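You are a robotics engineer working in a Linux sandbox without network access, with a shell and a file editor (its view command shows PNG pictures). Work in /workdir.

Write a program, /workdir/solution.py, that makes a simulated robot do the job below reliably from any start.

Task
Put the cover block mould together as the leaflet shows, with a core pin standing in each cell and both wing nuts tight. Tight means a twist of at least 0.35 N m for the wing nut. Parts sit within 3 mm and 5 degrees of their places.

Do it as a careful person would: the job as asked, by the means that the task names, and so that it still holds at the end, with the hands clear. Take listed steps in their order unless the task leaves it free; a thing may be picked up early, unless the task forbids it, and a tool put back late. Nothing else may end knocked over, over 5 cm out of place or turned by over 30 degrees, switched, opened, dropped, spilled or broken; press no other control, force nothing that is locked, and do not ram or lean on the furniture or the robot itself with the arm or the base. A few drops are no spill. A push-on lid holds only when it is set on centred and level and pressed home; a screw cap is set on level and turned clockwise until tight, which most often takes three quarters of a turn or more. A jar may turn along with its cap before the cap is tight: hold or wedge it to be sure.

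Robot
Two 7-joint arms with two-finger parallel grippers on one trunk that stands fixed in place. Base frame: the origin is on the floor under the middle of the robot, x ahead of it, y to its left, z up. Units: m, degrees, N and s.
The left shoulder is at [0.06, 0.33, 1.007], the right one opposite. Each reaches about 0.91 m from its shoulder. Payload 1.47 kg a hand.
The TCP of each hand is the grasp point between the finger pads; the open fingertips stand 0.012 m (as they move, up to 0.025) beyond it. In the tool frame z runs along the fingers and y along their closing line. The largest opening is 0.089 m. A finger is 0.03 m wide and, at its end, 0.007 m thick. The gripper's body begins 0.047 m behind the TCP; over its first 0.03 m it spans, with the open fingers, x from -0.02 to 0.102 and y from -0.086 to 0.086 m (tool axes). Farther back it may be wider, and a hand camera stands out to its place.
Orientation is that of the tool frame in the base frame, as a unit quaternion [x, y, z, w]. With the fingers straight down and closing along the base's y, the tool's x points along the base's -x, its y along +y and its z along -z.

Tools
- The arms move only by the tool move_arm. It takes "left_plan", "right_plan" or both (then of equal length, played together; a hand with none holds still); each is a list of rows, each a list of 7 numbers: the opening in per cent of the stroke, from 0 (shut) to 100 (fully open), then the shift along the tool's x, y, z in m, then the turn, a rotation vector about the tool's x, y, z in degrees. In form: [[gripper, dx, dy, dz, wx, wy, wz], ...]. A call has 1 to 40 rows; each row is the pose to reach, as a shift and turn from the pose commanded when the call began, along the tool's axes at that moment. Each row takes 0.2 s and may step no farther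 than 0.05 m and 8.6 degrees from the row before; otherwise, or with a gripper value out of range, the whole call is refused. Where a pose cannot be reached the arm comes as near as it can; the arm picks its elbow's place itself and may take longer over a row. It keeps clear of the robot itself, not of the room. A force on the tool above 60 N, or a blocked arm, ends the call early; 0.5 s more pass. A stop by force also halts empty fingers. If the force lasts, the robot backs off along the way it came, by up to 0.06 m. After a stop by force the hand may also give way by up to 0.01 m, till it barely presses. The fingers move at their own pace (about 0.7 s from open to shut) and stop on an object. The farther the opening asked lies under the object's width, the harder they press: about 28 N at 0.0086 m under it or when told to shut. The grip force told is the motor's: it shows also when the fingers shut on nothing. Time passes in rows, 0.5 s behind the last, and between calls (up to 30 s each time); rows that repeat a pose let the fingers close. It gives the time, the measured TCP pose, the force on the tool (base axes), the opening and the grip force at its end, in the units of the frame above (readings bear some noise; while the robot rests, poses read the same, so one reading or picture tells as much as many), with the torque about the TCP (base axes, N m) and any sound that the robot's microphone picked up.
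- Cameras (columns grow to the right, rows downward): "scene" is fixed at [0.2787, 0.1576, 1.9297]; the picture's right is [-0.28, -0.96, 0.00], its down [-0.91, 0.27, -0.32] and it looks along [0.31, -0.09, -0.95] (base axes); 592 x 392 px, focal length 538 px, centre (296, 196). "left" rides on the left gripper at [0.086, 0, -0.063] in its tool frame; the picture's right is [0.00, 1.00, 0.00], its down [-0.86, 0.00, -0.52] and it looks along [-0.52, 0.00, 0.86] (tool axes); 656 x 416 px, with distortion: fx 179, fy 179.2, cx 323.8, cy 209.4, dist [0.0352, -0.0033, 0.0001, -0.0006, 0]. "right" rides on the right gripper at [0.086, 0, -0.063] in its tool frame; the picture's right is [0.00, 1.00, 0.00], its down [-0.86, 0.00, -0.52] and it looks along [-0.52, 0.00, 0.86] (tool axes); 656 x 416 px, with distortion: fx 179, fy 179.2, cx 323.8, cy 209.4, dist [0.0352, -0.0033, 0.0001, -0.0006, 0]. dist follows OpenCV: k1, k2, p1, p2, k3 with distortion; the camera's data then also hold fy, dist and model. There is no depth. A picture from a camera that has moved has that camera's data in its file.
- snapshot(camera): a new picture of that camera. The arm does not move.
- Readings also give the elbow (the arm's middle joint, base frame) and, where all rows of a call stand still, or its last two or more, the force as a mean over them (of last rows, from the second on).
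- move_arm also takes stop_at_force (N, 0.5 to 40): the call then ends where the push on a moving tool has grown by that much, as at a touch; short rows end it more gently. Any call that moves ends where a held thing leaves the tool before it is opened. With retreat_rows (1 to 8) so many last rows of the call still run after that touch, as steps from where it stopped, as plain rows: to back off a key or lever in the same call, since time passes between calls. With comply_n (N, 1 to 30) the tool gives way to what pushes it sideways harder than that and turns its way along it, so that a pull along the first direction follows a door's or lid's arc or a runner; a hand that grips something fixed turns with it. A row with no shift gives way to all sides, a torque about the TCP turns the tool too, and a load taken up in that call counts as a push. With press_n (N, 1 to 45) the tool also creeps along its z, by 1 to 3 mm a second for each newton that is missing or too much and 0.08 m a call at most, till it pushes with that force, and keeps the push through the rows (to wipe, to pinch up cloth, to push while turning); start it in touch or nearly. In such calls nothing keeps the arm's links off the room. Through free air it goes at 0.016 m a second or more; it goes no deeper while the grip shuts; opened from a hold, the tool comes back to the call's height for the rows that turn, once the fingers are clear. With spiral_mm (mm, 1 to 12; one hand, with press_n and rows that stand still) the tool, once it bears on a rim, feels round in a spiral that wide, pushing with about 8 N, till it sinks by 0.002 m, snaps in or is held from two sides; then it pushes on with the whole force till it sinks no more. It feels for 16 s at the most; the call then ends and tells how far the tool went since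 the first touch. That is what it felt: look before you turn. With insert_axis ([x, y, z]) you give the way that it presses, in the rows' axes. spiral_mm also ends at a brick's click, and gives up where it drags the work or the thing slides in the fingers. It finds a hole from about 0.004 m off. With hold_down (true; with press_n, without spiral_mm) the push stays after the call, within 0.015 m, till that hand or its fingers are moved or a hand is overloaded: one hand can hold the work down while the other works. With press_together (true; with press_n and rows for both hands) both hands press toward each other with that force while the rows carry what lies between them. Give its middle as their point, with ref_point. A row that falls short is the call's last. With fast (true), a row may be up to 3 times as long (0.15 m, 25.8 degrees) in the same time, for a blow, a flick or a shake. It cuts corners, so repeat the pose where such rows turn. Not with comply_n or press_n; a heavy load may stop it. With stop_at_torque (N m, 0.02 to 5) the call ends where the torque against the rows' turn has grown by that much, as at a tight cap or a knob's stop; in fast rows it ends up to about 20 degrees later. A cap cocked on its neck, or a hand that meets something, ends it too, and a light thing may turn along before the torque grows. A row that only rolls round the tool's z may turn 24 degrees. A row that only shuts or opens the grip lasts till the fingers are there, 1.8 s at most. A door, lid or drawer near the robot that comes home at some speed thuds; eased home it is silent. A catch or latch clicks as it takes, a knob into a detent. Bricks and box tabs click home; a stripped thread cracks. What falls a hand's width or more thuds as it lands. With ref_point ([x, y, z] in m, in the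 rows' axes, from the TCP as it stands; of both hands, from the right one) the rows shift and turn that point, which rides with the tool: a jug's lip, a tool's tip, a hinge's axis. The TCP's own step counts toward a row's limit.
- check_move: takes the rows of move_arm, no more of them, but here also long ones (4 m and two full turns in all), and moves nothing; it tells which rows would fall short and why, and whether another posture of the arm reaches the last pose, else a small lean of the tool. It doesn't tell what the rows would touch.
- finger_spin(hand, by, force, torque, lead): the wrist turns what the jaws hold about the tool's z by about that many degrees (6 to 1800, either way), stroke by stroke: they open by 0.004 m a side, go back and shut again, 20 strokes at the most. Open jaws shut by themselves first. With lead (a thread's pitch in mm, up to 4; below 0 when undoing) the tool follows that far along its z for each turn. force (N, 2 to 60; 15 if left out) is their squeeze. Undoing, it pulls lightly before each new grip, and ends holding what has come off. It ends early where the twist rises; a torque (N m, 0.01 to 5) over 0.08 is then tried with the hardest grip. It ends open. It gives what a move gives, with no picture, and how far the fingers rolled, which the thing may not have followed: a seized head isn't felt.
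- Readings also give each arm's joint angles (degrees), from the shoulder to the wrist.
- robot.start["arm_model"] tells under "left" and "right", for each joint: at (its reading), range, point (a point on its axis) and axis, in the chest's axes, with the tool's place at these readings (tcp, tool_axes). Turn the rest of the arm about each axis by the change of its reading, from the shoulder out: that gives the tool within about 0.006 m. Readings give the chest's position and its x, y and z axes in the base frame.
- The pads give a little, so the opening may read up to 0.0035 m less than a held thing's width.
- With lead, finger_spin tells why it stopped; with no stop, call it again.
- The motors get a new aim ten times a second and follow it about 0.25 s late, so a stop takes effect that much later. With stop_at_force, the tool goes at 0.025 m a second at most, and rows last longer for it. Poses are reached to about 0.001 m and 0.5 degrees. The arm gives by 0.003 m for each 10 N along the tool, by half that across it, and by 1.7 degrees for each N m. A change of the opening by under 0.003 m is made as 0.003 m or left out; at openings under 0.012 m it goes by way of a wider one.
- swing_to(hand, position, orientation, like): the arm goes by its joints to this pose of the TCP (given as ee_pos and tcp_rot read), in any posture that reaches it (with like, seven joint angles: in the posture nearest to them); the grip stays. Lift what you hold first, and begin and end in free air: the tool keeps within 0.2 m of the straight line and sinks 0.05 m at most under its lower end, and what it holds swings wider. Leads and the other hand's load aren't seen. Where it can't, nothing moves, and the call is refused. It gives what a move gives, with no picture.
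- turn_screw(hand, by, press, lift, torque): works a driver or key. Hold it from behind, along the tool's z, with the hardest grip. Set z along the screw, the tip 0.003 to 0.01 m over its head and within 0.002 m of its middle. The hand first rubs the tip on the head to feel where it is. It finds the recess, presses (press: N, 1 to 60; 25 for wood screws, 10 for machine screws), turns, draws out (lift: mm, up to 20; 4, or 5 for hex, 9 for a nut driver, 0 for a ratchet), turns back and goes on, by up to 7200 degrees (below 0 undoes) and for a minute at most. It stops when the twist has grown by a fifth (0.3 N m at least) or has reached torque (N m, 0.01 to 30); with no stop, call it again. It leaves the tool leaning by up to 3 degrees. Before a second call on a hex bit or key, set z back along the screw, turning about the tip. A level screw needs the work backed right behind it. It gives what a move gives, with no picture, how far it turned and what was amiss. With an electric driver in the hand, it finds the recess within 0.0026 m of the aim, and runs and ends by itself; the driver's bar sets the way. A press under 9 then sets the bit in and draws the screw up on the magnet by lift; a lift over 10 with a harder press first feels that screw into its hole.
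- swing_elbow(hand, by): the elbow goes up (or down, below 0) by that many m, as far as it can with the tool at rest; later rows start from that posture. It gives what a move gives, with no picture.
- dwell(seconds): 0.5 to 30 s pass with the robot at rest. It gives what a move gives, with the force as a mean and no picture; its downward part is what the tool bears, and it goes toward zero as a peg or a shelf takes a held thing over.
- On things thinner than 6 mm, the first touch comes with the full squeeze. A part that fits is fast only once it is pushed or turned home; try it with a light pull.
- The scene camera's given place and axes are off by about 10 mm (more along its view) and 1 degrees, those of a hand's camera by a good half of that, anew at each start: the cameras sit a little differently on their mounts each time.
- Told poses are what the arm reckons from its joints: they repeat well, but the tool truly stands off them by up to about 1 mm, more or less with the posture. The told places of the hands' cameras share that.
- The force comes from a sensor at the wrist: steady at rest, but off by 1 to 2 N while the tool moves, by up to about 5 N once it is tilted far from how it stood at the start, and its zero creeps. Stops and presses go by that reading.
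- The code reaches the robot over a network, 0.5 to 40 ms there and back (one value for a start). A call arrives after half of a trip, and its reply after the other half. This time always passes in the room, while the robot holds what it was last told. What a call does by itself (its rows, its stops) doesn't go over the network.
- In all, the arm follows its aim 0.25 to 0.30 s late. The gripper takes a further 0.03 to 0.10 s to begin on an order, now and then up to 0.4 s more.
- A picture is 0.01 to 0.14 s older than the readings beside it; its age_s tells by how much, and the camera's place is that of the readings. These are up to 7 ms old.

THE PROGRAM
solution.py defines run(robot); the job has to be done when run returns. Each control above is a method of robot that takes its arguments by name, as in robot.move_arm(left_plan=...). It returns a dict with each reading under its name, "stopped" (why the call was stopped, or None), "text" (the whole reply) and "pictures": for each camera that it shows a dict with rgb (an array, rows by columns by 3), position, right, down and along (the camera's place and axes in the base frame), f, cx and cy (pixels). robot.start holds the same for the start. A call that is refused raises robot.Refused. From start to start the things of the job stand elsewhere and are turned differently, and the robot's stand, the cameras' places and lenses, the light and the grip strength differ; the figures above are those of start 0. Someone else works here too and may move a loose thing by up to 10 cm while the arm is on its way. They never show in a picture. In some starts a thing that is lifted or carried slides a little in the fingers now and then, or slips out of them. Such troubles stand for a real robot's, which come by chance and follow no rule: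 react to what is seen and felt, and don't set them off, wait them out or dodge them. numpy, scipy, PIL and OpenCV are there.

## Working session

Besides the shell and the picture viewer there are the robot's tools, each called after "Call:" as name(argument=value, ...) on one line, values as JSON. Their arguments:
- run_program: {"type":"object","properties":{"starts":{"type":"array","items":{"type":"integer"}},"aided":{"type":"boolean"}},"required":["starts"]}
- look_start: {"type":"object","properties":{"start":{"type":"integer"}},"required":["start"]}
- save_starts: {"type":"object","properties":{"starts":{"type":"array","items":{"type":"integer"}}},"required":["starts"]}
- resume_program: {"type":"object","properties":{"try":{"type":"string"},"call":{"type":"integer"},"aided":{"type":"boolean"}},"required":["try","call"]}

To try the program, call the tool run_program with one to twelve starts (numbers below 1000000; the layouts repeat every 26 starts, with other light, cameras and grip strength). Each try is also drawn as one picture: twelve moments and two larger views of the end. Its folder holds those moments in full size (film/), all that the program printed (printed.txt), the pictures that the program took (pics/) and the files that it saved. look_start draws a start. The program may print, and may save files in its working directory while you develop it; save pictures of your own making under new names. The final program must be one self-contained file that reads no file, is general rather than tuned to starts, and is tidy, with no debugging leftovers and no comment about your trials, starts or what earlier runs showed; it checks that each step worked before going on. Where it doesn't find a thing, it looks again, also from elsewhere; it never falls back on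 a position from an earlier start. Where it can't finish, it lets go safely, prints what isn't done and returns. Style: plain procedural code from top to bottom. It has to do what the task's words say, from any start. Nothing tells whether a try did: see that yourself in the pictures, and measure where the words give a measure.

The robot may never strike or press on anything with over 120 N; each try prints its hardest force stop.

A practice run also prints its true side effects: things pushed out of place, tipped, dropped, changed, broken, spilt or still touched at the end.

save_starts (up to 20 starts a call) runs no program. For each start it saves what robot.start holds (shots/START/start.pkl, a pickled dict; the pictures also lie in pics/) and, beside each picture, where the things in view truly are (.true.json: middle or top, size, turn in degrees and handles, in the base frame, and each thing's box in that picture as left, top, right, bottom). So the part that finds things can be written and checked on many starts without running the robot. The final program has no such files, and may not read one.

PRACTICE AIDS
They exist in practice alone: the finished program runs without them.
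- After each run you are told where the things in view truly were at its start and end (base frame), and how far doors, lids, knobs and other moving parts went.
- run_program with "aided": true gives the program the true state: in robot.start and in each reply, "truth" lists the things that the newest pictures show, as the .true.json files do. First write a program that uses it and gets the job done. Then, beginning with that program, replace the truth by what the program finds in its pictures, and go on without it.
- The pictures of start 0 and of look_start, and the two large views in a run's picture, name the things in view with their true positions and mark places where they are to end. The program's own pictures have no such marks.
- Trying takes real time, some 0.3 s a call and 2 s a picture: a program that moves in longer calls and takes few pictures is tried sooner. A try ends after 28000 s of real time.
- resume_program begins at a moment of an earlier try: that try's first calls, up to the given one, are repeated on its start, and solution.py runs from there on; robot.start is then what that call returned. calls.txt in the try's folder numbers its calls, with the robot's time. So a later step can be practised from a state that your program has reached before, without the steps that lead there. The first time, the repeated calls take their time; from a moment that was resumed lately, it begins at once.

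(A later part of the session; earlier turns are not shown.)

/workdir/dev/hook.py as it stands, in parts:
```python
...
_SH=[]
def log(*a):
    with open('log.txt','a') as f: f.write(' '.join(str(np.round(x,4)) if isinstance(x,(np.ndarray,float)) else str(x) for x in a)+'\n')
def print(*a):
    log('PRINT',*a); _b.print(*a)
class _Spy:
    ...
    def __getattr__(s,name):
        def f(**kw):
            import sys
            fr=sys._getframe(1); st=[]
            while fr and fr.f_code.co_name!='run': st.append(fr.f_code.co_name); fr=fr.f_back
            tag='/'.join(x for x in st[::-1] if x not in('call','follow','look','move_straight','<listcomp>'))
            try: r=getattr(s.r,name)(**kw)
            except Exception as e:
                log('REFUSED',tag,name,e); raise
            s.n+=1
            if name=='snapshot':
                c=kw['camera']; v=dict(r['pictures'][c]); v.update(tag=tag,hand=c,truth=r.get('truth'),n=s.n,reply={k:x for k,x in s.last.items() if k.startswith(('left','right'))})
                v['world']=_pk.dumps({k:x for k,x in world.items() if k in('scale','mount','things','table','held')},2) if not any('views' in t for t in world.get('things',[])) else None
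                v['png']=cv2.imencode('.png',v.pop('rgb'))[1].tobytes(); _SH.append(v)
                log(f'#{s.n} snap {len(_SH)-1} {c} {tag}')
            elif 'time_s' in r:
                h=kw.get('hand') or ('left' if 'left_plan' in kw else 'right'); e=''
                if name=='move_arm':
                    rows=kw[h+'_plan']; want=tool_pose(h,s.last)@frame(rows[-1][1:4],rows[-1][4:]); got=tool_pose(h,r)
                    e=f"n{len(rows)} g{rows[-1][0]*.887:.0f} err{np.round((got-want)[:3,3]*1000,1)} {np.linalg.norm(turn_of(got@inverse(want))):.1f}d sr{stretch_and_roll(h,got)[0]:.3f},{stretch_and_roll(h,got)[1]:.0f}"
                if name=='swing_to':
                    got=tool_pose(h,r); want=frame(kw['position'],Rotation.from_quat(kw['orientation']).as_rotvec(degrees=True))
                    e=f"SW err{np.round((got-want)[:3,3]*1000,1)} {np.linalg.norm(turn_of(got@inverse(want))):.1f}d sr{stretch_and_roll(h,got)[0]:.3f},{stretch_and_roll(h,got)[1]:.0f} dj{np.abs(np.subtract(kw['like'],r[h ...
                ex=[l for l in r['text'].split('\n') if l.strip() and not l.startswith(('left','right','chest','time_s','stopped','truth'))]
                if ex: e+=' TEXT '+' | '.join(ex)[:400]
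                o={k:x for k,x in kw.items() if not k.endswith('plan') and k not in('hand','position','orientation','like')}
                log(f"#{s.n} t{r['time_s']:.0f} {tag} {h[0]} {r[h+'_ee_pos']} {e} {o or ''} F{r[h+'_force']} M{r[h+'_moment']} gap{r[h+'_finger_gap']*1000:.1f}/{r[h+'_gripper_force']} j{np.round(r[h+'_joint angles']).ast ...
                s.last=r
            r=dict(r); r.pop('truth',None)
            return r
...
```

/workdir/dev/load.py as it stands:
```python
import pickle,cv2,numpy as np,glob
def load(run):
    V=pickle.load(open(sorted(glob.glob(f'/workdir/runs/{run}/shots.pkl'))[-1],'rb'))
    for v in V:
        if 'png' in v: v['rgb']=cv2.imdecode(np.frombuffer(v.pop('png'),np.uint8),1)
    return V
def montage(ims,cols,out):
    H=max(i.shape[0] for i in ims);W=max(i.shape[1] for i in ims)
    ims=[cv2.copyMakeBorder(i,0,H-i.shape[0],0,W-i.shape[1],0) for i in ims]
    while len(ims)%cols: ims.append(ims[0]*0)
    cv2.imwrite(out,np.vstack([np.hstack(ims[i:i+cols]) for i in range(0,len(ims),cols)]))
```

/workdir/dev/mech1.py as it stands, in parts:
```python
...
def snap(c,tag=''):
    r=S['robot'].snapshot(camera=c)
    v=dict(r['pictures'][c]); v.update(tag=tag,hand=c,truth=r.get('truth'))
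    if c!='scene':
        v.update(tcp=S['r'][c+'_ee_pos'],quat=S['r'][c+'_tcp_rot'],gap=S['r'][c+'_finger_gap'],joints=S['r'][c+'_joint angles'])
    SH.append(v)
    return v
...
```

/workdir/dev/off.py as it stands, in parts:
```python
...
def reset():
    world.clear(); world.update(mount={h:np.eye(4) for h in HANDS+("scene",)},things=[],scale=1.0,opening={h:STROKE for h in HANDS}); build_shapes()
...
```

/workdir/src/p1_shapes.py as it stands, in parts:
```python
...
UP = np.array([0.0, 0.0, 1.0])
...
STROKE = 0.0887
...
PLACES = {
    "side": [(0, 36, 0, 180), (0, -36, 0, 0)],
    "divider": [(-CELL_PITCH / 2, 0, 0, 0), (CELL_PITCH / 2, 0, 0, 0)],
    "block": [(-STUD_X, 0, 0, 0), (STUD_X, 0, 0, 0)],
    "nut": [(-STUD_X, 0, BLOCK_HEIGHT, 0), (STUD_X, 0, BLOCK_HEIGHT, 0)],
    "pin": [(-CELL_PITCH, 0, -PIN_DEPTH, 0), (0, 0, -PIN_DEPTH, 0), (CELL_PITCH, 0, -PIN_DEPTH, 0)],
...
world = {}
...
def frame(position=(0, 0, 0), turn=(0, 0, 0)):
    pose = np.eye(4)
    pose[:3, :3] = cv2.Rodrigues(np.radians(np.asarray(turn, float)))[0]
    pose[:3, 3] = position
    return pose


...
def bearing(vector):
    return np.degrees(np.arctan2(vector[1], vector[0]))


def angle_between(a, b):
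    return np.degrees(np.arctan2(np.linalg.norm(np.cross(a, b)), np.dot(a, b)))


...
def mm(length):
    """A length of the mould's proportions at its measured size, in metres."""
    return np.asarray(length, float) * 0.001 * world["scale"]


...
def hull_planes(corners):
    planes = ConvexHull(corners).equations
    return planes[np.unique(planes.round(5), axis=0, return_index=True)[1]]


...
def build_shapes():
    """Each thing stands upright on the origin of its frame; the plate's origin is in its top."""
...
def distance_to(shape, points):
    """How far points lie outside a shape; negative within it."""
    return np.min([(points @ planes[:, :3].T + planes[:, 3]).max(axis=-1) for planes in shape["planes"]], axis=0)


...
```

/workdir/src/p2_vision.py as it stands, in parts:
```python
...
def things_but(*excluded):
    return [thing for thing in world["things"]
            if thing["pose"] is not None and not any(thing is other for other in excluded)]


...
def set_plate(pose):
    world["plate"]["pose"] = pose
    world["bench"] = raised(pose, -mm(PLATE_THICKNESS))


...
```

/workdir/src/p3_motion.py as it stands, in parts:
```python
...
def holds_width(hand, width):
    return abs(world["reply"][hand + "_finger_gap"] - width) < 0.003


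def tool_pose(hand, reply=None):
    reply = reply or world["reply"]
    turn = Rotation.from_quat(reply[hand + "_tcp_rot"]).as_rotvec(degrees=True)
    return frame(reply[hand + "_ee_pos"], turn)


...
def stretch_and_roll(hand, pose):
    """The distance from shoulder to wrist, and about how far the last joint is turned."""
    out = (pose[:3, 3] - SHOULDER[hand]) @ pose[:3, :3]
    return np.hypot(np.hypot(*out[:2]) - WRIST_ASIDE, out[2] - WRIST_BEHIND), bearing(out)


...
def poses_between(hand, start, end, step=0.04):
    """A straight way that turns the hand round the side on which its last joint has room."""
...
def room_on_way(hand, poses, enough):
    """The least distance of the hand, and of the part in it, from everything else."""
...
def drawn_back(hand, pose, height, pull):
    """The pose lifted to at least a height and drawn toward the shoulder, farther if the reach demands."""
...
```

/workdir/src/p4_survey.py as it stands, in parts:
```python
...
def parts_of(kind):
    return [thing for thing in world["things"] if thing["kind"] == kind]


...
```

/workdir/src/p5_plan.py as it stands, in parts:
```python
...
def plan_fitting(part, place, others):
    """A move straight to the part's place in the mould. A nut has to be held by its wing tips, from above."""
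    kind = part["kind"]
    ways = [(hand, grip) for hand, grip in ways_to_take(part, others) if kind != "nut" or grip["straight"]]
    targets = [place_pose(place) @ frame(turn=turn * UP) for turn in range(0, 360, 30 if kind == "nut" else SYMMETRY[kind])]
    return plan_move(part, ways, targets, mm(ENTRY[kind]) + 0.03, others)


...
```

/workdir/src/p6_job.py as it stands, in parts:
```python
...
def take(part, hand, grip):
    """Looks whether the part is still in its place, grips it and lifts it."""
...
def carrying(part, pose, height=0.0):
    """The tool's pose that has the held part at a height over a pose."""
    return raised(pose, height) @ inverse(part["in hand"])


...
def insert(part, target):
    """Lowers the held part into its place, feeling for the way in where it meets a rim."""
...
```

```bash
cd /workdir; cat > dev/lg.sh <<'E'
#!/bin/bash
# lg.sh run [pattern] : non-call lines (+ stops), compact
grep -E "^[^#]|STOP|TEXT|snap.*(take|aim|set_down|work_on$|closely)" /workdir/runs/$1/log.txt | cut -c1-${2:-210}
E
chmod +x dev/lg.sh; python3 - <<'E'
p='/workdir/dev/hook.py'; s=open(p).read()
s=s.replace("def log(*a):\n","def log(*a):\n    a=[f\"<{x[0,3]:.4f} {x[1,3]:.4f} {x[2,3]:.4f} y{bearing(x[:3,0]):.1f} t{angle_between(x[:3,2],UP):.1f}>\" if isinstance(x,np.ndarray) and x.shape==(4,4) else round(float(x),3) if isinstance(x,(float,np.floating)) else x for x in a]\n")
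s=s.replace("'move_straight','<listcomp>')","'move_straight','<listcomp>','fit_all','swing','look_at')")
s=s.replace("STOP {r['stopped']}","STOP {r['stopped'][11:100]}")
open(p,'w').write(s)
E
dev/lg.sh 014_start25 | grep -v "^ \[" | head -80
```

```text
calibrated 0.7984 1.0367 [[-0.064   0.998   0.      0.6319]
   found block [[ 0.9348 -0.3551  0.      0.5163]
   found block [[-0.5799 -0.8147  0.      0.5325]
   found side [[ 0.9609 -0.277   0.      0.5569]
   found side [[ 0.9945  0.105   0.      0.6949]
   found nut [[-0.5151 -0.8571  0.      0.4235]
   found nut [[-0.9884 -0.1521  0.      0.6555]
   found pin [[ 0.0751 -0.9972  0.      0.6581]
   found pin [[-0.2151 -0.9766  0.      0.6517]
   found pin [[-0.2399 -0.9708  0.      0.655 ]
   found divider [[ 0.0645 -0.9979  0.      0.5549]
   found divider [[ 0.0645 -0.9979  0.      0.5582]
PLAN side (0, 36, 0, 180) ('left', 20, np.float64(0.043), array([-0.,  0.,  0.]), array([ 0.669, -0.033,  0.755])) None
#71 snap 23 left fit_all/work_on/take
   recognise side 0.9866 0.96223134 [[ 0.9948  0.1016  0.      0.6946]
PRINT Setback: the left hand has no clear way
#82 snap 24 left fit_all/recover/set_down
   recognise side 1.0 1.0 [[ 1.     -0.0022 -0.0026  0.4898]
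   in hand change [-0.  -0.1 -0.4] [-0.1  0.3 -0.1]
#84 t134 fit_all/recover/set_down/lower l [0.4904, 0.2582, 0.7782] n9 g0 err[ 0.1 -0.2  4.5] 0.2d sr0.362,10 {'stop_at_force': 5} F[0.1, 0.0, -9.5] M[0.0, 0.0, 0.0] gap22.9/27.7 j[9, 14, 0, 136, 0, 31, 10] STOP
PLAN side (0, 36, 0, 180) ('right', 33, np.float64(0.043), array([-0., -0.,  0.]), array([ 0.669, -0.033,  0.755])) None
#94 snap 25 right fit_all/work_on/take
   recognise side 0.9559 0.97881395 [[ 0.9603 -0.2789  0.      0.5558]
#108 snap 26 right fit_all/work_on/insert/aim
   recognise side 0.9885 0.8425536 [[ 0.0623 -0.998  -0.0056  0.67  ]
   in hand change [-0.2 -0.4  0.3] [-0.1  0.3 -0.2]
   plate 0.8302 [-0.1  0.1 -0. ] [0.   0.   0.15]
#111 t172 fit_all/work_on/insert/lower r [0.6698, -0.0331, 0.8029] n7 g0 err[ 0.3 -0.5 11. ] 0.2d sr0.606,60 {'stop_at_force': 10} F[-0.9, -0.5, -8.4] M[-0.02, 0.0, -0.03] gap22.9/27.9 j[25, 53, 2, 65, -2, 63, 
   short 8.0
#112 t190 fit_all/work_on/insert r [0.6694, -0.0334, 0.7938] n3 g0 err[-0.4 -0.3 -9.1] 1.2d sr0.607,61 TEXT the right tool went since the first touch: [-0.0004, 0.0, -0.0007] {'press_n': 10, 'spiral_mm': 4, 'in
#113 t191 fit_all/work_on/insert/lower r [0.6693, -0.0334, 0.7938] n2 g0 err[-0.1 -0.   1.9] 0.1d sr0.606,61 {'stop_at_force': 8} F[1.2, 1.5, -3.5] M[0.05, -0.08, -0.14] gap22.9/27.4 j[25, 54, 3, 65, -3, 62, -6
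   short after spiral -1.1
#116 snap 27 right fit_all/work_on
   recognise side 0.9779 0.9609081 [[ 5.320e-02 -9.986e-01 -5.100e-03  6.687e-01]
   sits [1.4 0.5 0.2] [-0.3 -0.   0.6]
SITS True
PLAN side (0, -36, 0, 0) ('right', 34, np.float64(0.043), array([  0., -14.,   0.]), array([ 0.595, -0.029,  0.755])) None
#122 snap 28 right fit_all/work_on/take
   recognise side 0.0 0.0 [[ 1.     -0.0044  0.      0.4897]
PRINT Setback: a side is no longer where it was
#131 snap 29 left fit_all/work_on/find_again/look_near/look_closely/look_at
#134 snap 30 left fit_all/work_on/find_again/look_near/look_closely/look_at
#137 snap 31 left fit_all/work_on/find_again/look_near/look_closely/look_at
   found side [[ 0.9909 -0.1348  0.      0.4642]
PLAN side (0, -36, 0, 0) ('left', 3, np.float64(0.043), array([-0., -0.,  0.]), array([ 0.595, -0.029,  0.755])) None
#141 snap 32 left fit_all/work_on/take
   recognise side 1.0 0.9730892 [[ 0.991  -0.1339  0.      0.4643]
#155 snap 33 left fit_all/work_on/insert/aim
   recognise side 0.9892 1.0 [[-0.0599  0.9982 -0.0054  0.5949]
   in hand change [-0.2  0.2 -0. ] [ 0.1 -0.  -0.1]
   plate 0.8793 [-0.7 -0.5 -0. ] [ 0.    0.   -0.04]
   short 0.5
#160 snap 34 left fit_all/work_on
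   recognise side 0.8671 0.93766016 [[-6.660e-02  9.978e-01 -4.000e-04  5.942e-01]
   sits [ 0.8 -0.3  1.3] [ 0.  -0.2 -0.2]
SITS True
PLAN divider (-28.0, 0, 0, 0) ('left', 49, np.float64(0.026), array([ -1., -21.,   0.]), array([ 0.634, -0.002,  0.755])) None
#165 snap 35 left fit_all/work_on/take
   recognise divider 0.9669 0.87676316 [[ 0.0686 -0.9976  0.      0.5587]
#177 snap 36 left fit_all/work_on/insert/aim
   recognise divider 0.5217 0.9794383 [[ 0.063  -0.996  -0.0626  0.6368]
   in hand change [ 1.9 -0.1  1.7] [ 0.   3.3 -0.1]
   plate 0.9252 [ 0.3 -0.3 -0. ] [0.   0.   0.01]
   short 0.1
#183 snap 37 left fit_all/work_on
   recognise divider 0.5641 0.7484544 [[ 0.0746 -0.9972  0.0012  0.633 ]
   sits [0.3 0.8 0.5] [ 0.1 -0.3 -0.6]
SITS True
PLAN divider (28.0, 0, 0, 0) ('left', 135, np.float64(0.026), array([ -4., -56.,   0.]), array([ 0.63 , -0.06 ,  0.755])) ('right', 2, np.float64(0.026), array([-0.,  0.,  0.]), array([ 0.504, -0.143,  0.739]))
#191 snap 38 right fit_all/work_on/take
   recognise divider 0.8919 0.91929847 [[ 0.0597 -0.9982  0.      0.555 ]
#201 snap 39 right fit_all/work_on/set_down
   recognise divider 1.0 1.0 [[-1.000e+00  6.100e-03  4.000e-04  5.033e-01]
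   in hand change [-0.7 -0.4  0.2] [-0.1  0.  -0.2]
#204 t317 fit_all/work_on/set_down/lower r [0.5062, -0.1419, 0.8057] n9 g0 err[1.3 1.1 3.5] 0.2d sr0.411,67 {'stop_at_force': 5} F[0.2, 0.3, -0.1] M[0.01, 0.01, 0.01] gap6.3/27.6 j[22, 17, 1, 125, 0, 38, -67] S
PLAN divider (28.0, 0, 0, 0) ('right', 3, np.float64(0.026), array([-0., -0.,  0.]), array([ 0.63 , -0.06 ,  0.755])) None
#209 snap 40 right fit_all/work_on/take
   recognise divider 0.9831 0.9421671 [[-1.      0.0041  0.      0.5061]
#215 t331 fit_all/work_on/insert/travel/swing r [0.5592, -0.1059, 0.8947] SW err[-8.9 -4.9  1. ] 6.6d sr0.491,26 dj7  F[0.0, 0.3, -0.5] M[-0.02, 0.0, 0.01] gap0.0/23.1 j[25, 19, -1, 105, 1, 56, -26] STOP stoppe
PRINT Setback: a divider slipped out of the fingers
```

View /workdir/runs/014_start25/film.png

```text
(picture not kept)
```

```bash
cd /workdir && grep -E "^#(20[6-9]|21[0-9]|22[0-6]) " runs/014_start25/log.txt | sed 's/fit_all\///; s/ j\[[^]]*\]//' | cut -c1-260; cat > dev/tr.py <<'E'
import sys; sys.path.insert(0,'/workdir/dev')
from load import *
V=load(sys.argv[1]); last=None
seen=set()
for i,v in enumerate(V):
    for t in v['truth'] or []:
        k=(t['name'],tuple(t['centre']),t['yaw'],t.get('tilt'))
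        if sys.argv[2] in t['name'] and k not in seen: seen.add(k); print(i,'#%d'%v['n'],v['tag'][-20:],*k)
E
python3 dev/tr.py 014_start25 divider; python3 dev/tr.py 014_start25 side
```

```text
#206 t319 work_on/set_down/rise r [0.5057, -0.1418, 0.8665] n4 g18 err[-0.5  0.1  0.8] 0.0d sr0.421,67  F[0.2, 0.2, 0.0] M[0.0, 0.02, 0.01] gap18.1/0.1
#207 t320 work_on/take/set_opening r [0.5057, -0.1418, 0.8664] n1 g26 err[ 0.   0.  -0.1] 0.0d sr0.421,67  F[0.2, 0.1, 0.1] M[0.0, 0.02, 0.01] gap26.0/0.1
#208 t321 work_on/take/travel/swing r [0.504, -0.1437, 0.8659] SW err[-0.4 -0.5  0.1] 0.2d sr0.419,67 dj1  F[0.2, 0.3, 0.1] M[-0.03, 0.02, 0.01] gap26.0/0.1
#209 snap 40 right work_on/take
#210 t322 work_on/take/settle r [0.5059, -0.1409, 0.8559] n2 g26 err[-0.2  0.5  0.1] 0.3d sr0.419,67  F[0.3, 0.4, 0.3] M[-0.05, 0.04, 0.01] gap26.0/0.0
#211 t326 work_on/take/lower r [0.5066, -0.1417, 0.8055] n14 g26 err[ 0.5 -0.3 -0.3] 0.4d sr0.411,68 {'stop_at_force': 8} F[0.1, 0.3, 0.1] M[-0.03, -0.01, 0.01] gap26.0/0.1
#212 t327 work_on/take/set_opening r [0.5066, -0.1417, 0.8056] n1 g0 err[-0.   0.   0.1] 0.0d sr0.411,68  F[0.1, 0.3, 0.0] M[-0.02, -0.03, 0.01] gap6.3/27.5
#213 t328 work_on/take/rise r [0.5064, -0.142, 0.8661] n4 g0 err[-0.2 -0.3  0.5] 0.1d sr0.422,68  F[0.2, 0.1, -1.3] M[0.01, 0.01, 0.01] gap6.3/27.9
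#214 t329 work_on/insert/travel/swing r [0.5066, -0.142, 0.8935] SW err[ 0.2  0.  -0.2] 0.2d sr0.430,68 dj2  F[0.0, 0.1, -1.1] M[-0.01, -0.01, 0.0] gap6.1/28.1
#215 t331 work_on/insert/travel/swing r [0.5592, -0.1059, 0.8947] SW err[-8.9 -4.9  1. ] 6.6d sr0.491,26 dj7  F[0.0, 0.3, -0.5] M[-0.02, 0.0, 0.01] gap0.0/23.1 STOP stopped (right hand): the held thing left the tool; the commanded pose is now the measured one
#216 t332 work_on/find_again/look_near/look_closely/look_at/set_opening r [0.5593, -0.1061, 0.8951] n1 g89 err[ 0.1 -0.2  0.4] 0.0d sr0.491,26  F[0.3, 0.2, -0.1] M[-0.01, 0.03, 0.01] gap88.8/0.0
#217 t335 work_on/find_again/look_near/look_closely/look_at/travel/swing r [0.5597, -0.1034, 0.9056] SW err[-0.2 -0.3  0.5] 0.3d sr0.495,-52 dj0  F[0.0, 0.3, 0.0] M[-0.03, -0.01, 0.01] gap88.8/0.0
#218 t337 work_on/find_again/look_near/look_closely/look_at/travel/swing r [0.5603, -0.1005, 0.9154] SW err[-0.2 -0.4  0.2] 0.2d sr0.498,-130 dj2  F[0.2, 0.2, 0.2] M[-0.01, 0.02, 0.01] gap88.8/0.0
#219 snap 41 right work_on/find_again/look_near/look_closely/look_at
#220 t339 work_on/find_again/look_near/look_closely/look_at/travel/swing r [0.5565, -0.1033, 0.915] SW err[-0.5 -0.2 -0.3] 0.2d sr0.494,-75 dj1  F[0.2, 0.1, 0.2] M[0.0, 0.03, 0.01] gap88.8/0.0
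#221 t341 work_on/find_again/look_near/look_closely/look_at/travel/swing r [0.5532, -0.1054, 0.9152] SW err[-0.5  0.3  0. ] 0.3d sr0.491,-20 dj3  F[0.2, 0.2, 0.1] M[-0.01, 0.0, 0.0] gap88.8/0.0
#222 snap 42 right work_on/find_again/look_near/look_closely/look_at
#223 t343 work_on/find_again/look_near/look_closely/look_at/travel/swing r [0.5575, -0.1079, 0.9149] SW err[-0.1 -0.4 -0.3] 0.2d sr0.495,40 dj2  F[0.3, 0.2, 0.1] M[-0.01, 0.03, 0.01] gap88.8/0.0
#224 t345 work_on/find_again/look_near/look_closely/look_at/travel/swing r [0.562, -0.1096, 0.9152] SW err[-0.   0.1  0. ] 0.4d sr0.498,101 dj1  F[0.1, 0.2, 0.1] M[-0.01, 0.0, 0.01] gap88.8/0.0
#225 snap 43 right work_on/find_again/look_near/look_closely/look_at
#226 t348 work_on/find_again/look_over_bench/look_at/use/park/travel/swing r [0.4755, -0.1924, 0.9669] SW err[0.8 0.6 0.1] 0.3d sr0.418,96 dj1  F[0.2, 0.4, 0.2] M[-0.05, 0.02, 0.01] gap88.8/0.0
0 #4 survey/find_plate divider plate (0.558, -0.246, 0.777) -94.0 0
0 #4 survey/find_plate divider plate (0.555, -0.298, 0.777) -94.0 0
36 #177 l/work_on/insert/aim divider plate (0.634, -0.002, 0.844) -94.0 1
37 #183 fit_all/work_on divider plate (0.634, -0.002, 0.787) -94.0 0
39 #201 all/work_on/set_down divider plate (0.504, -0.143, 0.81) 0.0 0
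40 #209 fit_all/work_on/take divider plate (0.506, -0.142, 0.771) 0.0 0
41 #219 look_closely/look_at divider plate (0.33, -0.467, 0.743) -37.0 90
0 #4 survey/find_plate mould side (0.557, 0.16, 0.76) 16.0 0
0 #4 survey/find_plate mould side (0.695, 0.247, 0.76) -6.0 0
24 #82 all/recover/set_down mould side (0.49, 0.259, 0.8) 0.0 0
25 #94 fit_all/work_on/take mould side (0.491, 0.258, 0.76) 0.0 0
26 #108 l/work_on/insert/aim mould side (0.67, -0.032, 0.807) 86.0 0
27 #116 fit_all/work_on mould side (0.669, -0.034, 0.777) 87.0 0
28 #122 fit_all/work_on/take mould side (0.464, 0.202, 0.761) 8.0 4
29 #131 look_closely/look_at mould side (0.464, 0.201, 0.76) 8.0 0
33 #155 l/work_on/insert/aim mould side (0.595, -0.028, 0.804) -93.0 1
34 #160 fit_all/work_on mould side (0.594, -0.029, 0.777) -94.0 0
```

```bash
cd /workdir && cat >> dev/off.py <<'E'
def log(*a):
    if VERB: print(*[f"<{x[0,3]:.4f} {x[1,3]:.4f} {x[2,3]:.4f} y{bearing(x[:3,0]):.1f} t{angle_between(x[:3,2],UP):.1f}>" if isinstance(x,np.ndarray) and x.shape==(4,4) else round(float(x),3) if isinstance(x,(float,np.floating)) else x for x in a])
VERB=True
def restore(V,i):
    reset(); world.update(pickle.loads(V[i]['world'])); build_shapes()
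    world['plate']=world['things'][0]; set_plate(world['plate']['pose']); world['reply']=dict(V[i]['reply'],stopped=None); world['robot']=Fake()
class Fake:
    class Refused(Exception): pass
    def put(s,h,p,gap=None):
        r=dict(world['reply']); r[h+'_ee_pos']=p[:3,3].tolist(); r[h+'_tcp_rot']=Rotation.from_matrix(p[:3,:3]).as_quat().tolist()
        if gap is not None: r[h+'_finger_gap']=gap
        return r
    def swing_to(s,hand,position,orientation,like):
        p=frame(position,Rotation.from_quat(orientation).as_rotvec(degrees=True)); log('  swing',hand,p,np.round(stretch_and_roll(hand,p),3)); return s.put(hand,p)
    def move_arm(s,**kw):
        h='left' if 'left_plan' in kw else 'right'; row=kw[h+'_plan'][-1]
        return s.put(h,tool_pose(h)@frame(row[1:4],row[4:]),row[0]*STROKE/100 if row[0] else s.width)
E
cat > tmp/t9.py <<'E'
exec(open('/workdir/dev/off.py').read())
V=load('014_start25'); restore(V,23)
for t in world['things']: log(t['kind'],t['pose'])
part=parts_of('side')[1]; t=time.time(); m=plan_fitting(part,PLACES['side'][0],things_but(part)); print(time.time()-t)
look=lambda h:None; recognise=lambda part,pose,*a:pose; world['robot'].width=m['grip']['width']
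take(part,m['hand'],m['grip'])
end=carrying(part,m['target'],mm(12)+.03); start=tool_pose('left'); print(room_on_way('left',[start],.03),room_on_way('left',[end],.03))
c=[start,drawn_back('left',start,.95,.05),drawn_back('left',end,.95,.05),end]
for a,b in zip(c,c[1:]): print([round(room_on_way('left',[p],.03)*1000) for p in poses_between('left',a,b,.015)])
E
python3 tmp/t9.py
```

```text
plate <0.6319 -0.0311 0.7552 y-93.7 t0.0>
leaflet <0.8292 -0.0816 0.7386 y-93.4 t0.0>
side <0.5569 0.1604 0.7383 y16.1 t0.0>
side <0.6949 0.2470 0.7385 y-6.0 t0.0>
divider <0.5549 -0.2975 0.7447 y86.3 t0.0>
divider <0.5582 -0.2458 0.7447 y86.3 t0.0>
block <0.5163 0.3830 0.7385 y20.8 t0.0>
block <0.5325 -0.4356 0.7382 y125.4 t0.0>
nut <0.4235 -0.0901 0.7388 y121.0 t0.0>
nut <0.6555 0.3333 0.7389 y171.3 t0.0>
pin <0.6581 -0.2464 0.7448 y85.7 t0.0>
pin <0.6517 -0.3497 0.7448 y102.4 t0.0>
pin <0.6550 -0.2988 0.7449 y103.9 t0.0>
pin rack <0.6549 -0.2983 0.7386 y-93.5 t0.0>
divider rack <0.5566 -0.2716 0.7385 y86.3 t0.0>
cube <0.9045 -0.3877 0.7386 y90.3 t0.0>
0.23629093170166016
  swing left <0.6949 0.2470 0.8380 y-6.0 t180.0> [0.57  1.422]
0.02294712279529243 0.020474437694522347
[30, 30, 30, 30, 30, 30, 30, 30, 30]
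[30, 30, 30, 30, 30, 30, 30, 30, 30, 30, 30, 30, 30, 30, 30, 30, 30, 30]
[30, 30, 30, 30, 28, 16, 11, 16, 20]
```

```bash
cd /workdir && cat > tmp/t10.py <<'E'
exec(open('/workdir/dev/off.py').read())
reset()
rng=np.random.default_rng(0)
for k in PLACES:
    sh=world['shapes'][k]; P=sh['middle']+sh['half']*rng.uniform(-1,1,(200000,3)); com=P[distance_to(sh,P)<0].mean(0)
    pl=hull_planes(sh['corners']); print(k,com*1000)
    for p in pl:
        h=-(p[:3]@com+p[3]); f=com+h*p[:3]
        if (pl[:,:3]@f+pl[:,3]).max()<1e-7 and p[0]>=-1e-6 and p[1]>=-1e-6: print('   ',p[:3].round(2),round(h*1000,1),round(angle_between(-UP,p[:3])))
E
python3 tmp/t10.py
```

```text
side [ 0.1186 -0.1256 20.0361]
    [-0. -0. -1.] 20.0 0
    [-0. -0.  1.] 20.0 180
    [ 0.  1. -0.] 11.1 90
    [ 1. -0. -0.] 124.9 90
divider [ 0.004  -0.0181 25.5229]
    [-0. -0. -1.] 25.5 0
    [-0. -0.  1.] 34.5 180
    [-0.    0.72 -0.7 ] 36.1 46
    [0.   0.74 0.67] 30.8 132
    [-0.  1. -0.] 28.4 90
    [1. 0. 0.] 3.0 90
block [ 0.0099 -0.0667 27.903 ]
    [-0. -0. -1.] 27.9 0
    [-0. -0.  1.] 21.7 180
    [-0.    0.71 -0.71] 34.3 45
    [ 0.    0.86 -0.52] 33.4 59
    [ 1. -0.  0.] 22.0 90
nut [-0.1064  0.0008  8.6042]
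    [ 0.  0. -1.] 8.6 0
    [-0. -0.  1.] 16.4 180
    [0.   0.89 0.46] 9.3 117
    [0.19 0.97 0.16] 9.2 99
    [ 0.9  -0.    0.44] 27.5 116
pin [ 0.0075 -0.0159 52.489 ]
    [ 0. -0. -1.] 52.5 0
    [-0. -0.  1.] 23.5 180
    [ 0.19  0.98 -0.09] 8.5 85
    [ 0.55  0.83 -0.09] 8.5 85
    [ 0.83  0.55 -0.09] 8.5 85
    [ 0.98  0.19 -0.09] 8.5 85
```

```bash
cd /workdir && python3 -c "
import pickle
s=pickle.load(open('shots/0/start.pkl','rb'))
m=s['arm_model']['left']
print(type(m), m.keys() if isinstance(m,dict) else '')
for j in (m['joints'] if 'joints' in m else m): print(j)
print([j['range'] for j in s['arm_model']['right']['joints']])
"; grep -c . runs/014_start25/log.txt; tail -1 runs/014_start25/log.txt; grep REFUSED runs/014_start25/log.txt | cut -c1-250 | head; grep -o "dj[0-9]*" runs/014_start25/log.txt | sort | uniq -c | sort -k2.3n | tail -5;  grep -E "^#(16[2-9]|17[0-9]) " runs/014_start25/log.txt | sed 's/fit_all\/work_on//' | cut -c1-220
```

```text
<class 'dict'> dict_keys(['at', 'range', 'point', 'axis', 'slides', 'tcp', 'tool_axes'])
at
range
point
axis
slides
tcp
tool_axes
716
cpu 109.3261
     11 dj4
     26 dj3
     50 dj2
     73 dj0
    114 dj1
#162 t257 /take/travel/swing l [0.594, -0.0287, 0.8704] SW err[-0.1  0.2 -0.5] 0.0d sr0.579,-60 dj2  F[0.0, 0.2, -0.5] M[-0.02, 0.0, 0.0] gap26.5/0.0 j[32, 40, 2, 77, -2, 64, -59]
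#163 t259 /take/travel/swing l [0.5718, -0.1443, 0.8705] SW err[-0.2  0.1 -0.4] 0.3d sr0.593,-1 dj1  F[0.4, 0.2, -0.3] M[-0.02, 0.04, -0.02] gap26.5/0.1 j[45, 45, 0, 71, -9, 57, 3]
#164 t261 /take/travel/swing l [0.5525, -0.2453, 0.87] SW err[-0.2  0.1 -0.9] 0.1d sr0.629,51 dj1  F[0.4, 0.1, -0.7] M[-0.02, 0.02, -0.04] gap26.5/0.0 j[54, 58, -1, 51, -18, 59, 58]
#165 snap 35 left /take
#166 t262 /take/settle l [0.554, -0.2456, 0.8622] n2 g26 err[0.8 0.5 1.3] 0.2d sr0.628,50  F[0.7, 0.2, -0.6] M[-0.02, 0.06, -0.03] gap26.5/0.0 j[54, 58, -1, 51, -18, 58, 57]
#167 t263 /take/settle l [0.5528, -0.246, 0.8603] n2 g26 err[-0.4  0.1 -0.6] 0.3d sr0.628,50  F[0.4, 0.1, -0.4] M[0.0, 0.03, -0.04] gap26.5/0.0 j[54, 58, -1, 52, -18, 58, 57]
#168 t266 /take/lower l [0.5529, -0.2462, 0.8106] n14 g26 err[-0.3 -0.1 -0.3] 0.3d sr0.625,52 {'stop_at_force': 8} F[0.5, 0.0, -0.5] M[0.0, 0.03, -0.03] gap26.5/0.0 j[54, 62, -2, 53, -18, 53, 60]
#169 t268 /take/set_opening l [0.5529, -0.2462, 0.8107] n1 g0 err[-0.   0.   0.1] 0.0d sr0.625,52  F[0.4, 0.2, -0.1] M[0.0, 0.09, -0.04] gap6.1/27.5 j[54, 62, -2, 53, -18, 53, 60]
#170 t269 /take/rise l [0.5535, -0.2467, 0.8707] n5 g0 err[ 0.6 -0.5 -0. ] 0.3d sr0.632,51  F[0.4, 0.1, -1.9] M[0.0, 0.02, -0.03] gap6.1/27.6 j[54, 58, -1, 49, -17, 60, 57]
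#171 t271 /insert/travel/swing l [0.5532, -0.2468, 0.9215] SW err[-0.3 -0.1 -1.1] 0.0d sr0.640,49 dj1  F[0.7, 0.0, -1.8] M[0.01, 0.08, -0.04] gap6.1/27.6 j[54, 58, -1, 42, -16, 68, 55]
#172 t273 /insert/travel/swing l [0.5908, -0.1251, 0.9222] SW err[ 0.1 -0.9 -0.4] 0.2d sr0.572,40 dj2  F[0.5, 0.2, -1.8] M[-0.02, 0.03, -0.05] gap6.1/27.6 j[45, 36, -1, 79, -17, 50, 50]
#173 t274 /insert/travel/swing l [0.6274, -0.0023, 0.9227] SW err[-0.5 -0.5  0.1] 0.2d sr0.523,29 dj3  F[0.6, 0.2, -1.7] M[-0.01, 0.06, -0.04] gap6.1/27.9 j[34, 26, -2, 96, -14, 41, 39]
#174 t276 /insert/travel/swing l [0.6282, -0.003, 0.8928] SW err[ 0.3 -1.2  0.2] 0.2d sr0.518,30 dj2  F[0.6, 0.0, -1.7] M[0.0, 0.05, -0.03] gap6.1/28.0 j[32, 29, 0, 97, -17, 37, 41]
#175 t277 /insert/aim/settle l [0.6273, -0.0011, 0.8771] n3 g0 err[-0.6  0.7 -0.5] 0.4d sr0.512,30  F[0.6, 0.1, -1.8] M[-0.01, 0.06, -0.03] gap6.1/27.9 j[32, 29, 0, 99, -17, 34, 41]
#176 t278 /insert/aim/settle l [0.6282, -0.0021, 0.8777] n2 g0 err[ 0.3 -0.3  0.1] 0.5d sr0.514,31  F[0.7, 0.2, -1.7] M[-0.03, 0.07, -0.04] gap6.1/28.4 j[33, 30, 0, 98, -18, 35, 42]
#177 snap 36 left /insert/aim
#178 t279 /insert/aim/settle l [0.6301, -0.002, 0.8703] n2 g0 err[0.5 0.2 0.4] 0.2d sr0.527,29  F[0.5, 0.3, -1.8] M[-0.04, 0.05, -0.03] gap6.1/27.9 j[31, 32, 2, 94, -15, 39, 38]
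#179 t280 /insert/aim/settle l [0.6289, -0.0022, 0.8699] n2 g0 err[-0.7  0.   0. ] 0.6d sr0.524,30  F[0.4, 0.1, -1.8] M[-0.01, 0.03, -0.02] gap6.1/28.0 j[31, 32, 2, 95, -14, 38, 39]Traceback (most recent call last):
  File "<string>", line 7, in <module>
    print([j['range'] for j in s['arm_model']['right']['joints']])
                               ~~~~~~~~~~~~~~~~~~~~~~~^^^^^^^^^^
KeyError: 'joints'
```

```bash
cd /workdir && python3 -c "
import pickle,numpy as np
s=pickle.load(open('shots/0/start.pkl','rb'))
for h in ('left','right'):
    m=s['arm_model'][h]; print(m['range'])
m=s['arm_model']['left']; print(m['at']); print(np.round(m['point'],3).tolist()); print(np.round(m['axis'],2).tolist())
"; grep -E "^#(10[4-9]|11[0-3]) " runs/014_start25/log.txt | sed 's/fit_all\/work_on//; s/ j\[[^]]*\]//' | cut -c1-200
```

```text
[[-175.0, 175.0], [-116.0, 118.0], [-175.0, 175.0], [-3.0, 181.0], [-175.0, 175.0], [-95.0, 178.0], [-175.0, 175.0]]
[[-175.0, 175.0], [-116.0, 118.0], [-175.0, 175.0], [-3.0, 181.0], [-175.0, 175.0], [-95.0, 178.0], [-175.0, 175.0]]
[63.73, -27.04, -24.46, 115.92, -10.82, 89.1, -137.98]
[[0.06, 0.33, 0.0], [0.06, 0.33, 0.0], [0.001, 0.449, 0.261], [0.039, 0.421, 0.283], [0.305, 0.202, 0.353], [0.305, 0.202, 0.353], [0.362, 0.152, 0.256]]
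[[0.0, 0.0, -1.0], [0.9, 0.44, 0.0], [0.2, -0.41, -0.89], [0.65, 0.73, -0.19], [-0.74, 0.67, 0.02], [0.67, 0.74, -0.0], [0.0, -0.0, 1.0]]
#104 t164 /insert/travel/swing r [0.6694, -0.0336, 0.8965] SW err[ 0.3 -0.4 -1.3] 0.6d sr0.618,60 dj1  F[0.2, 0.2, -7.7] M[-0.01, 0.02, 0.01] gap22.9/28.5
#105 t165 /insert/travel/swing r [0.6687, -0.0338, 0.8354] SW err[-0.4 -0.6 -1.7] 0.3d sr0.607,60 dj1  F[0.0, 0.0, -8.4] M[0.0, 0.03, 0.0] gap22.9/28.0
#106 t166 /insert/aim/settle r [0.6686, -0.0333, 0.8211] n2 g0 err[-0.5 -0.1 -1. ] 0.1d sr0.604,60  F[0.1, -0.1, -8.2] M[0.01, 0.03, 0.01] gap22.9/28.1
#107 t168 /insert/aim/settle r [0.6703, -0.0315, 0.8245] n2 g0 err[1.2 1.7 2.4] 0.2d sr0.606,60  F[0.1, 0.0, -8.0] M[0.01, 0.01, 0.0] gap22.9/27.6
#108 snap 26 right /insert/aim
#109 t169 /insert/aim/settle r [0.6689, -0.0335, 0.8135] n2 g0 err[-0.6 -0.9  0.1] 0.5d sr0.603,60  F[-0.1, 0.1, -8.0] M[-0.02, -0.01, -0.01] gap22.9/27.6
#110 t170 /insert/aim/settle r [0.6702, -0.0327, 0.8132] n2 g0 err[ 0.7 -0.1 -0.2] 0.4d sr0.608,60  F[0.4, 0.1, -7.8] M[0.0, 0.06, -0.01] gap22.9/27.9
#111 t172 /insert/lower r [0.6698, -0.0331, 0.8029] n7 g0 err[ 0.3 -0.5 11. ] 0.2d sr0.606,60 {'stop_at_force': 10} F[-0.9, -0.5, -8.4] M[-0.02, 0.0, -0.03] gap22.9/27.9 STOP stopped in row 6 (right h
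#112 t190 /insert r [0.6694, -0.0334, 0.7938] n3 g0 err[-0.4 -0.3 -9.1] 1.2d sr0.607,61 TEXT the right tool went since the first touch: [-0.0004, 0.0, -0.0007] {'press_n': 10, 'spiral_mm': 4, 'insert_
#113 t191 /insert/lower r [0.6693, -0.0334, 0.7938] n2 g0 err[-0.1 -0.   1.9] 0.1d sr0.606,61 {'stop_at_force': 8} F[1.2, 1.5, -3.5] M[0.05, -0.08, -0.14] gap22.9/27.4 STOP stopped in row 2 (right han
```

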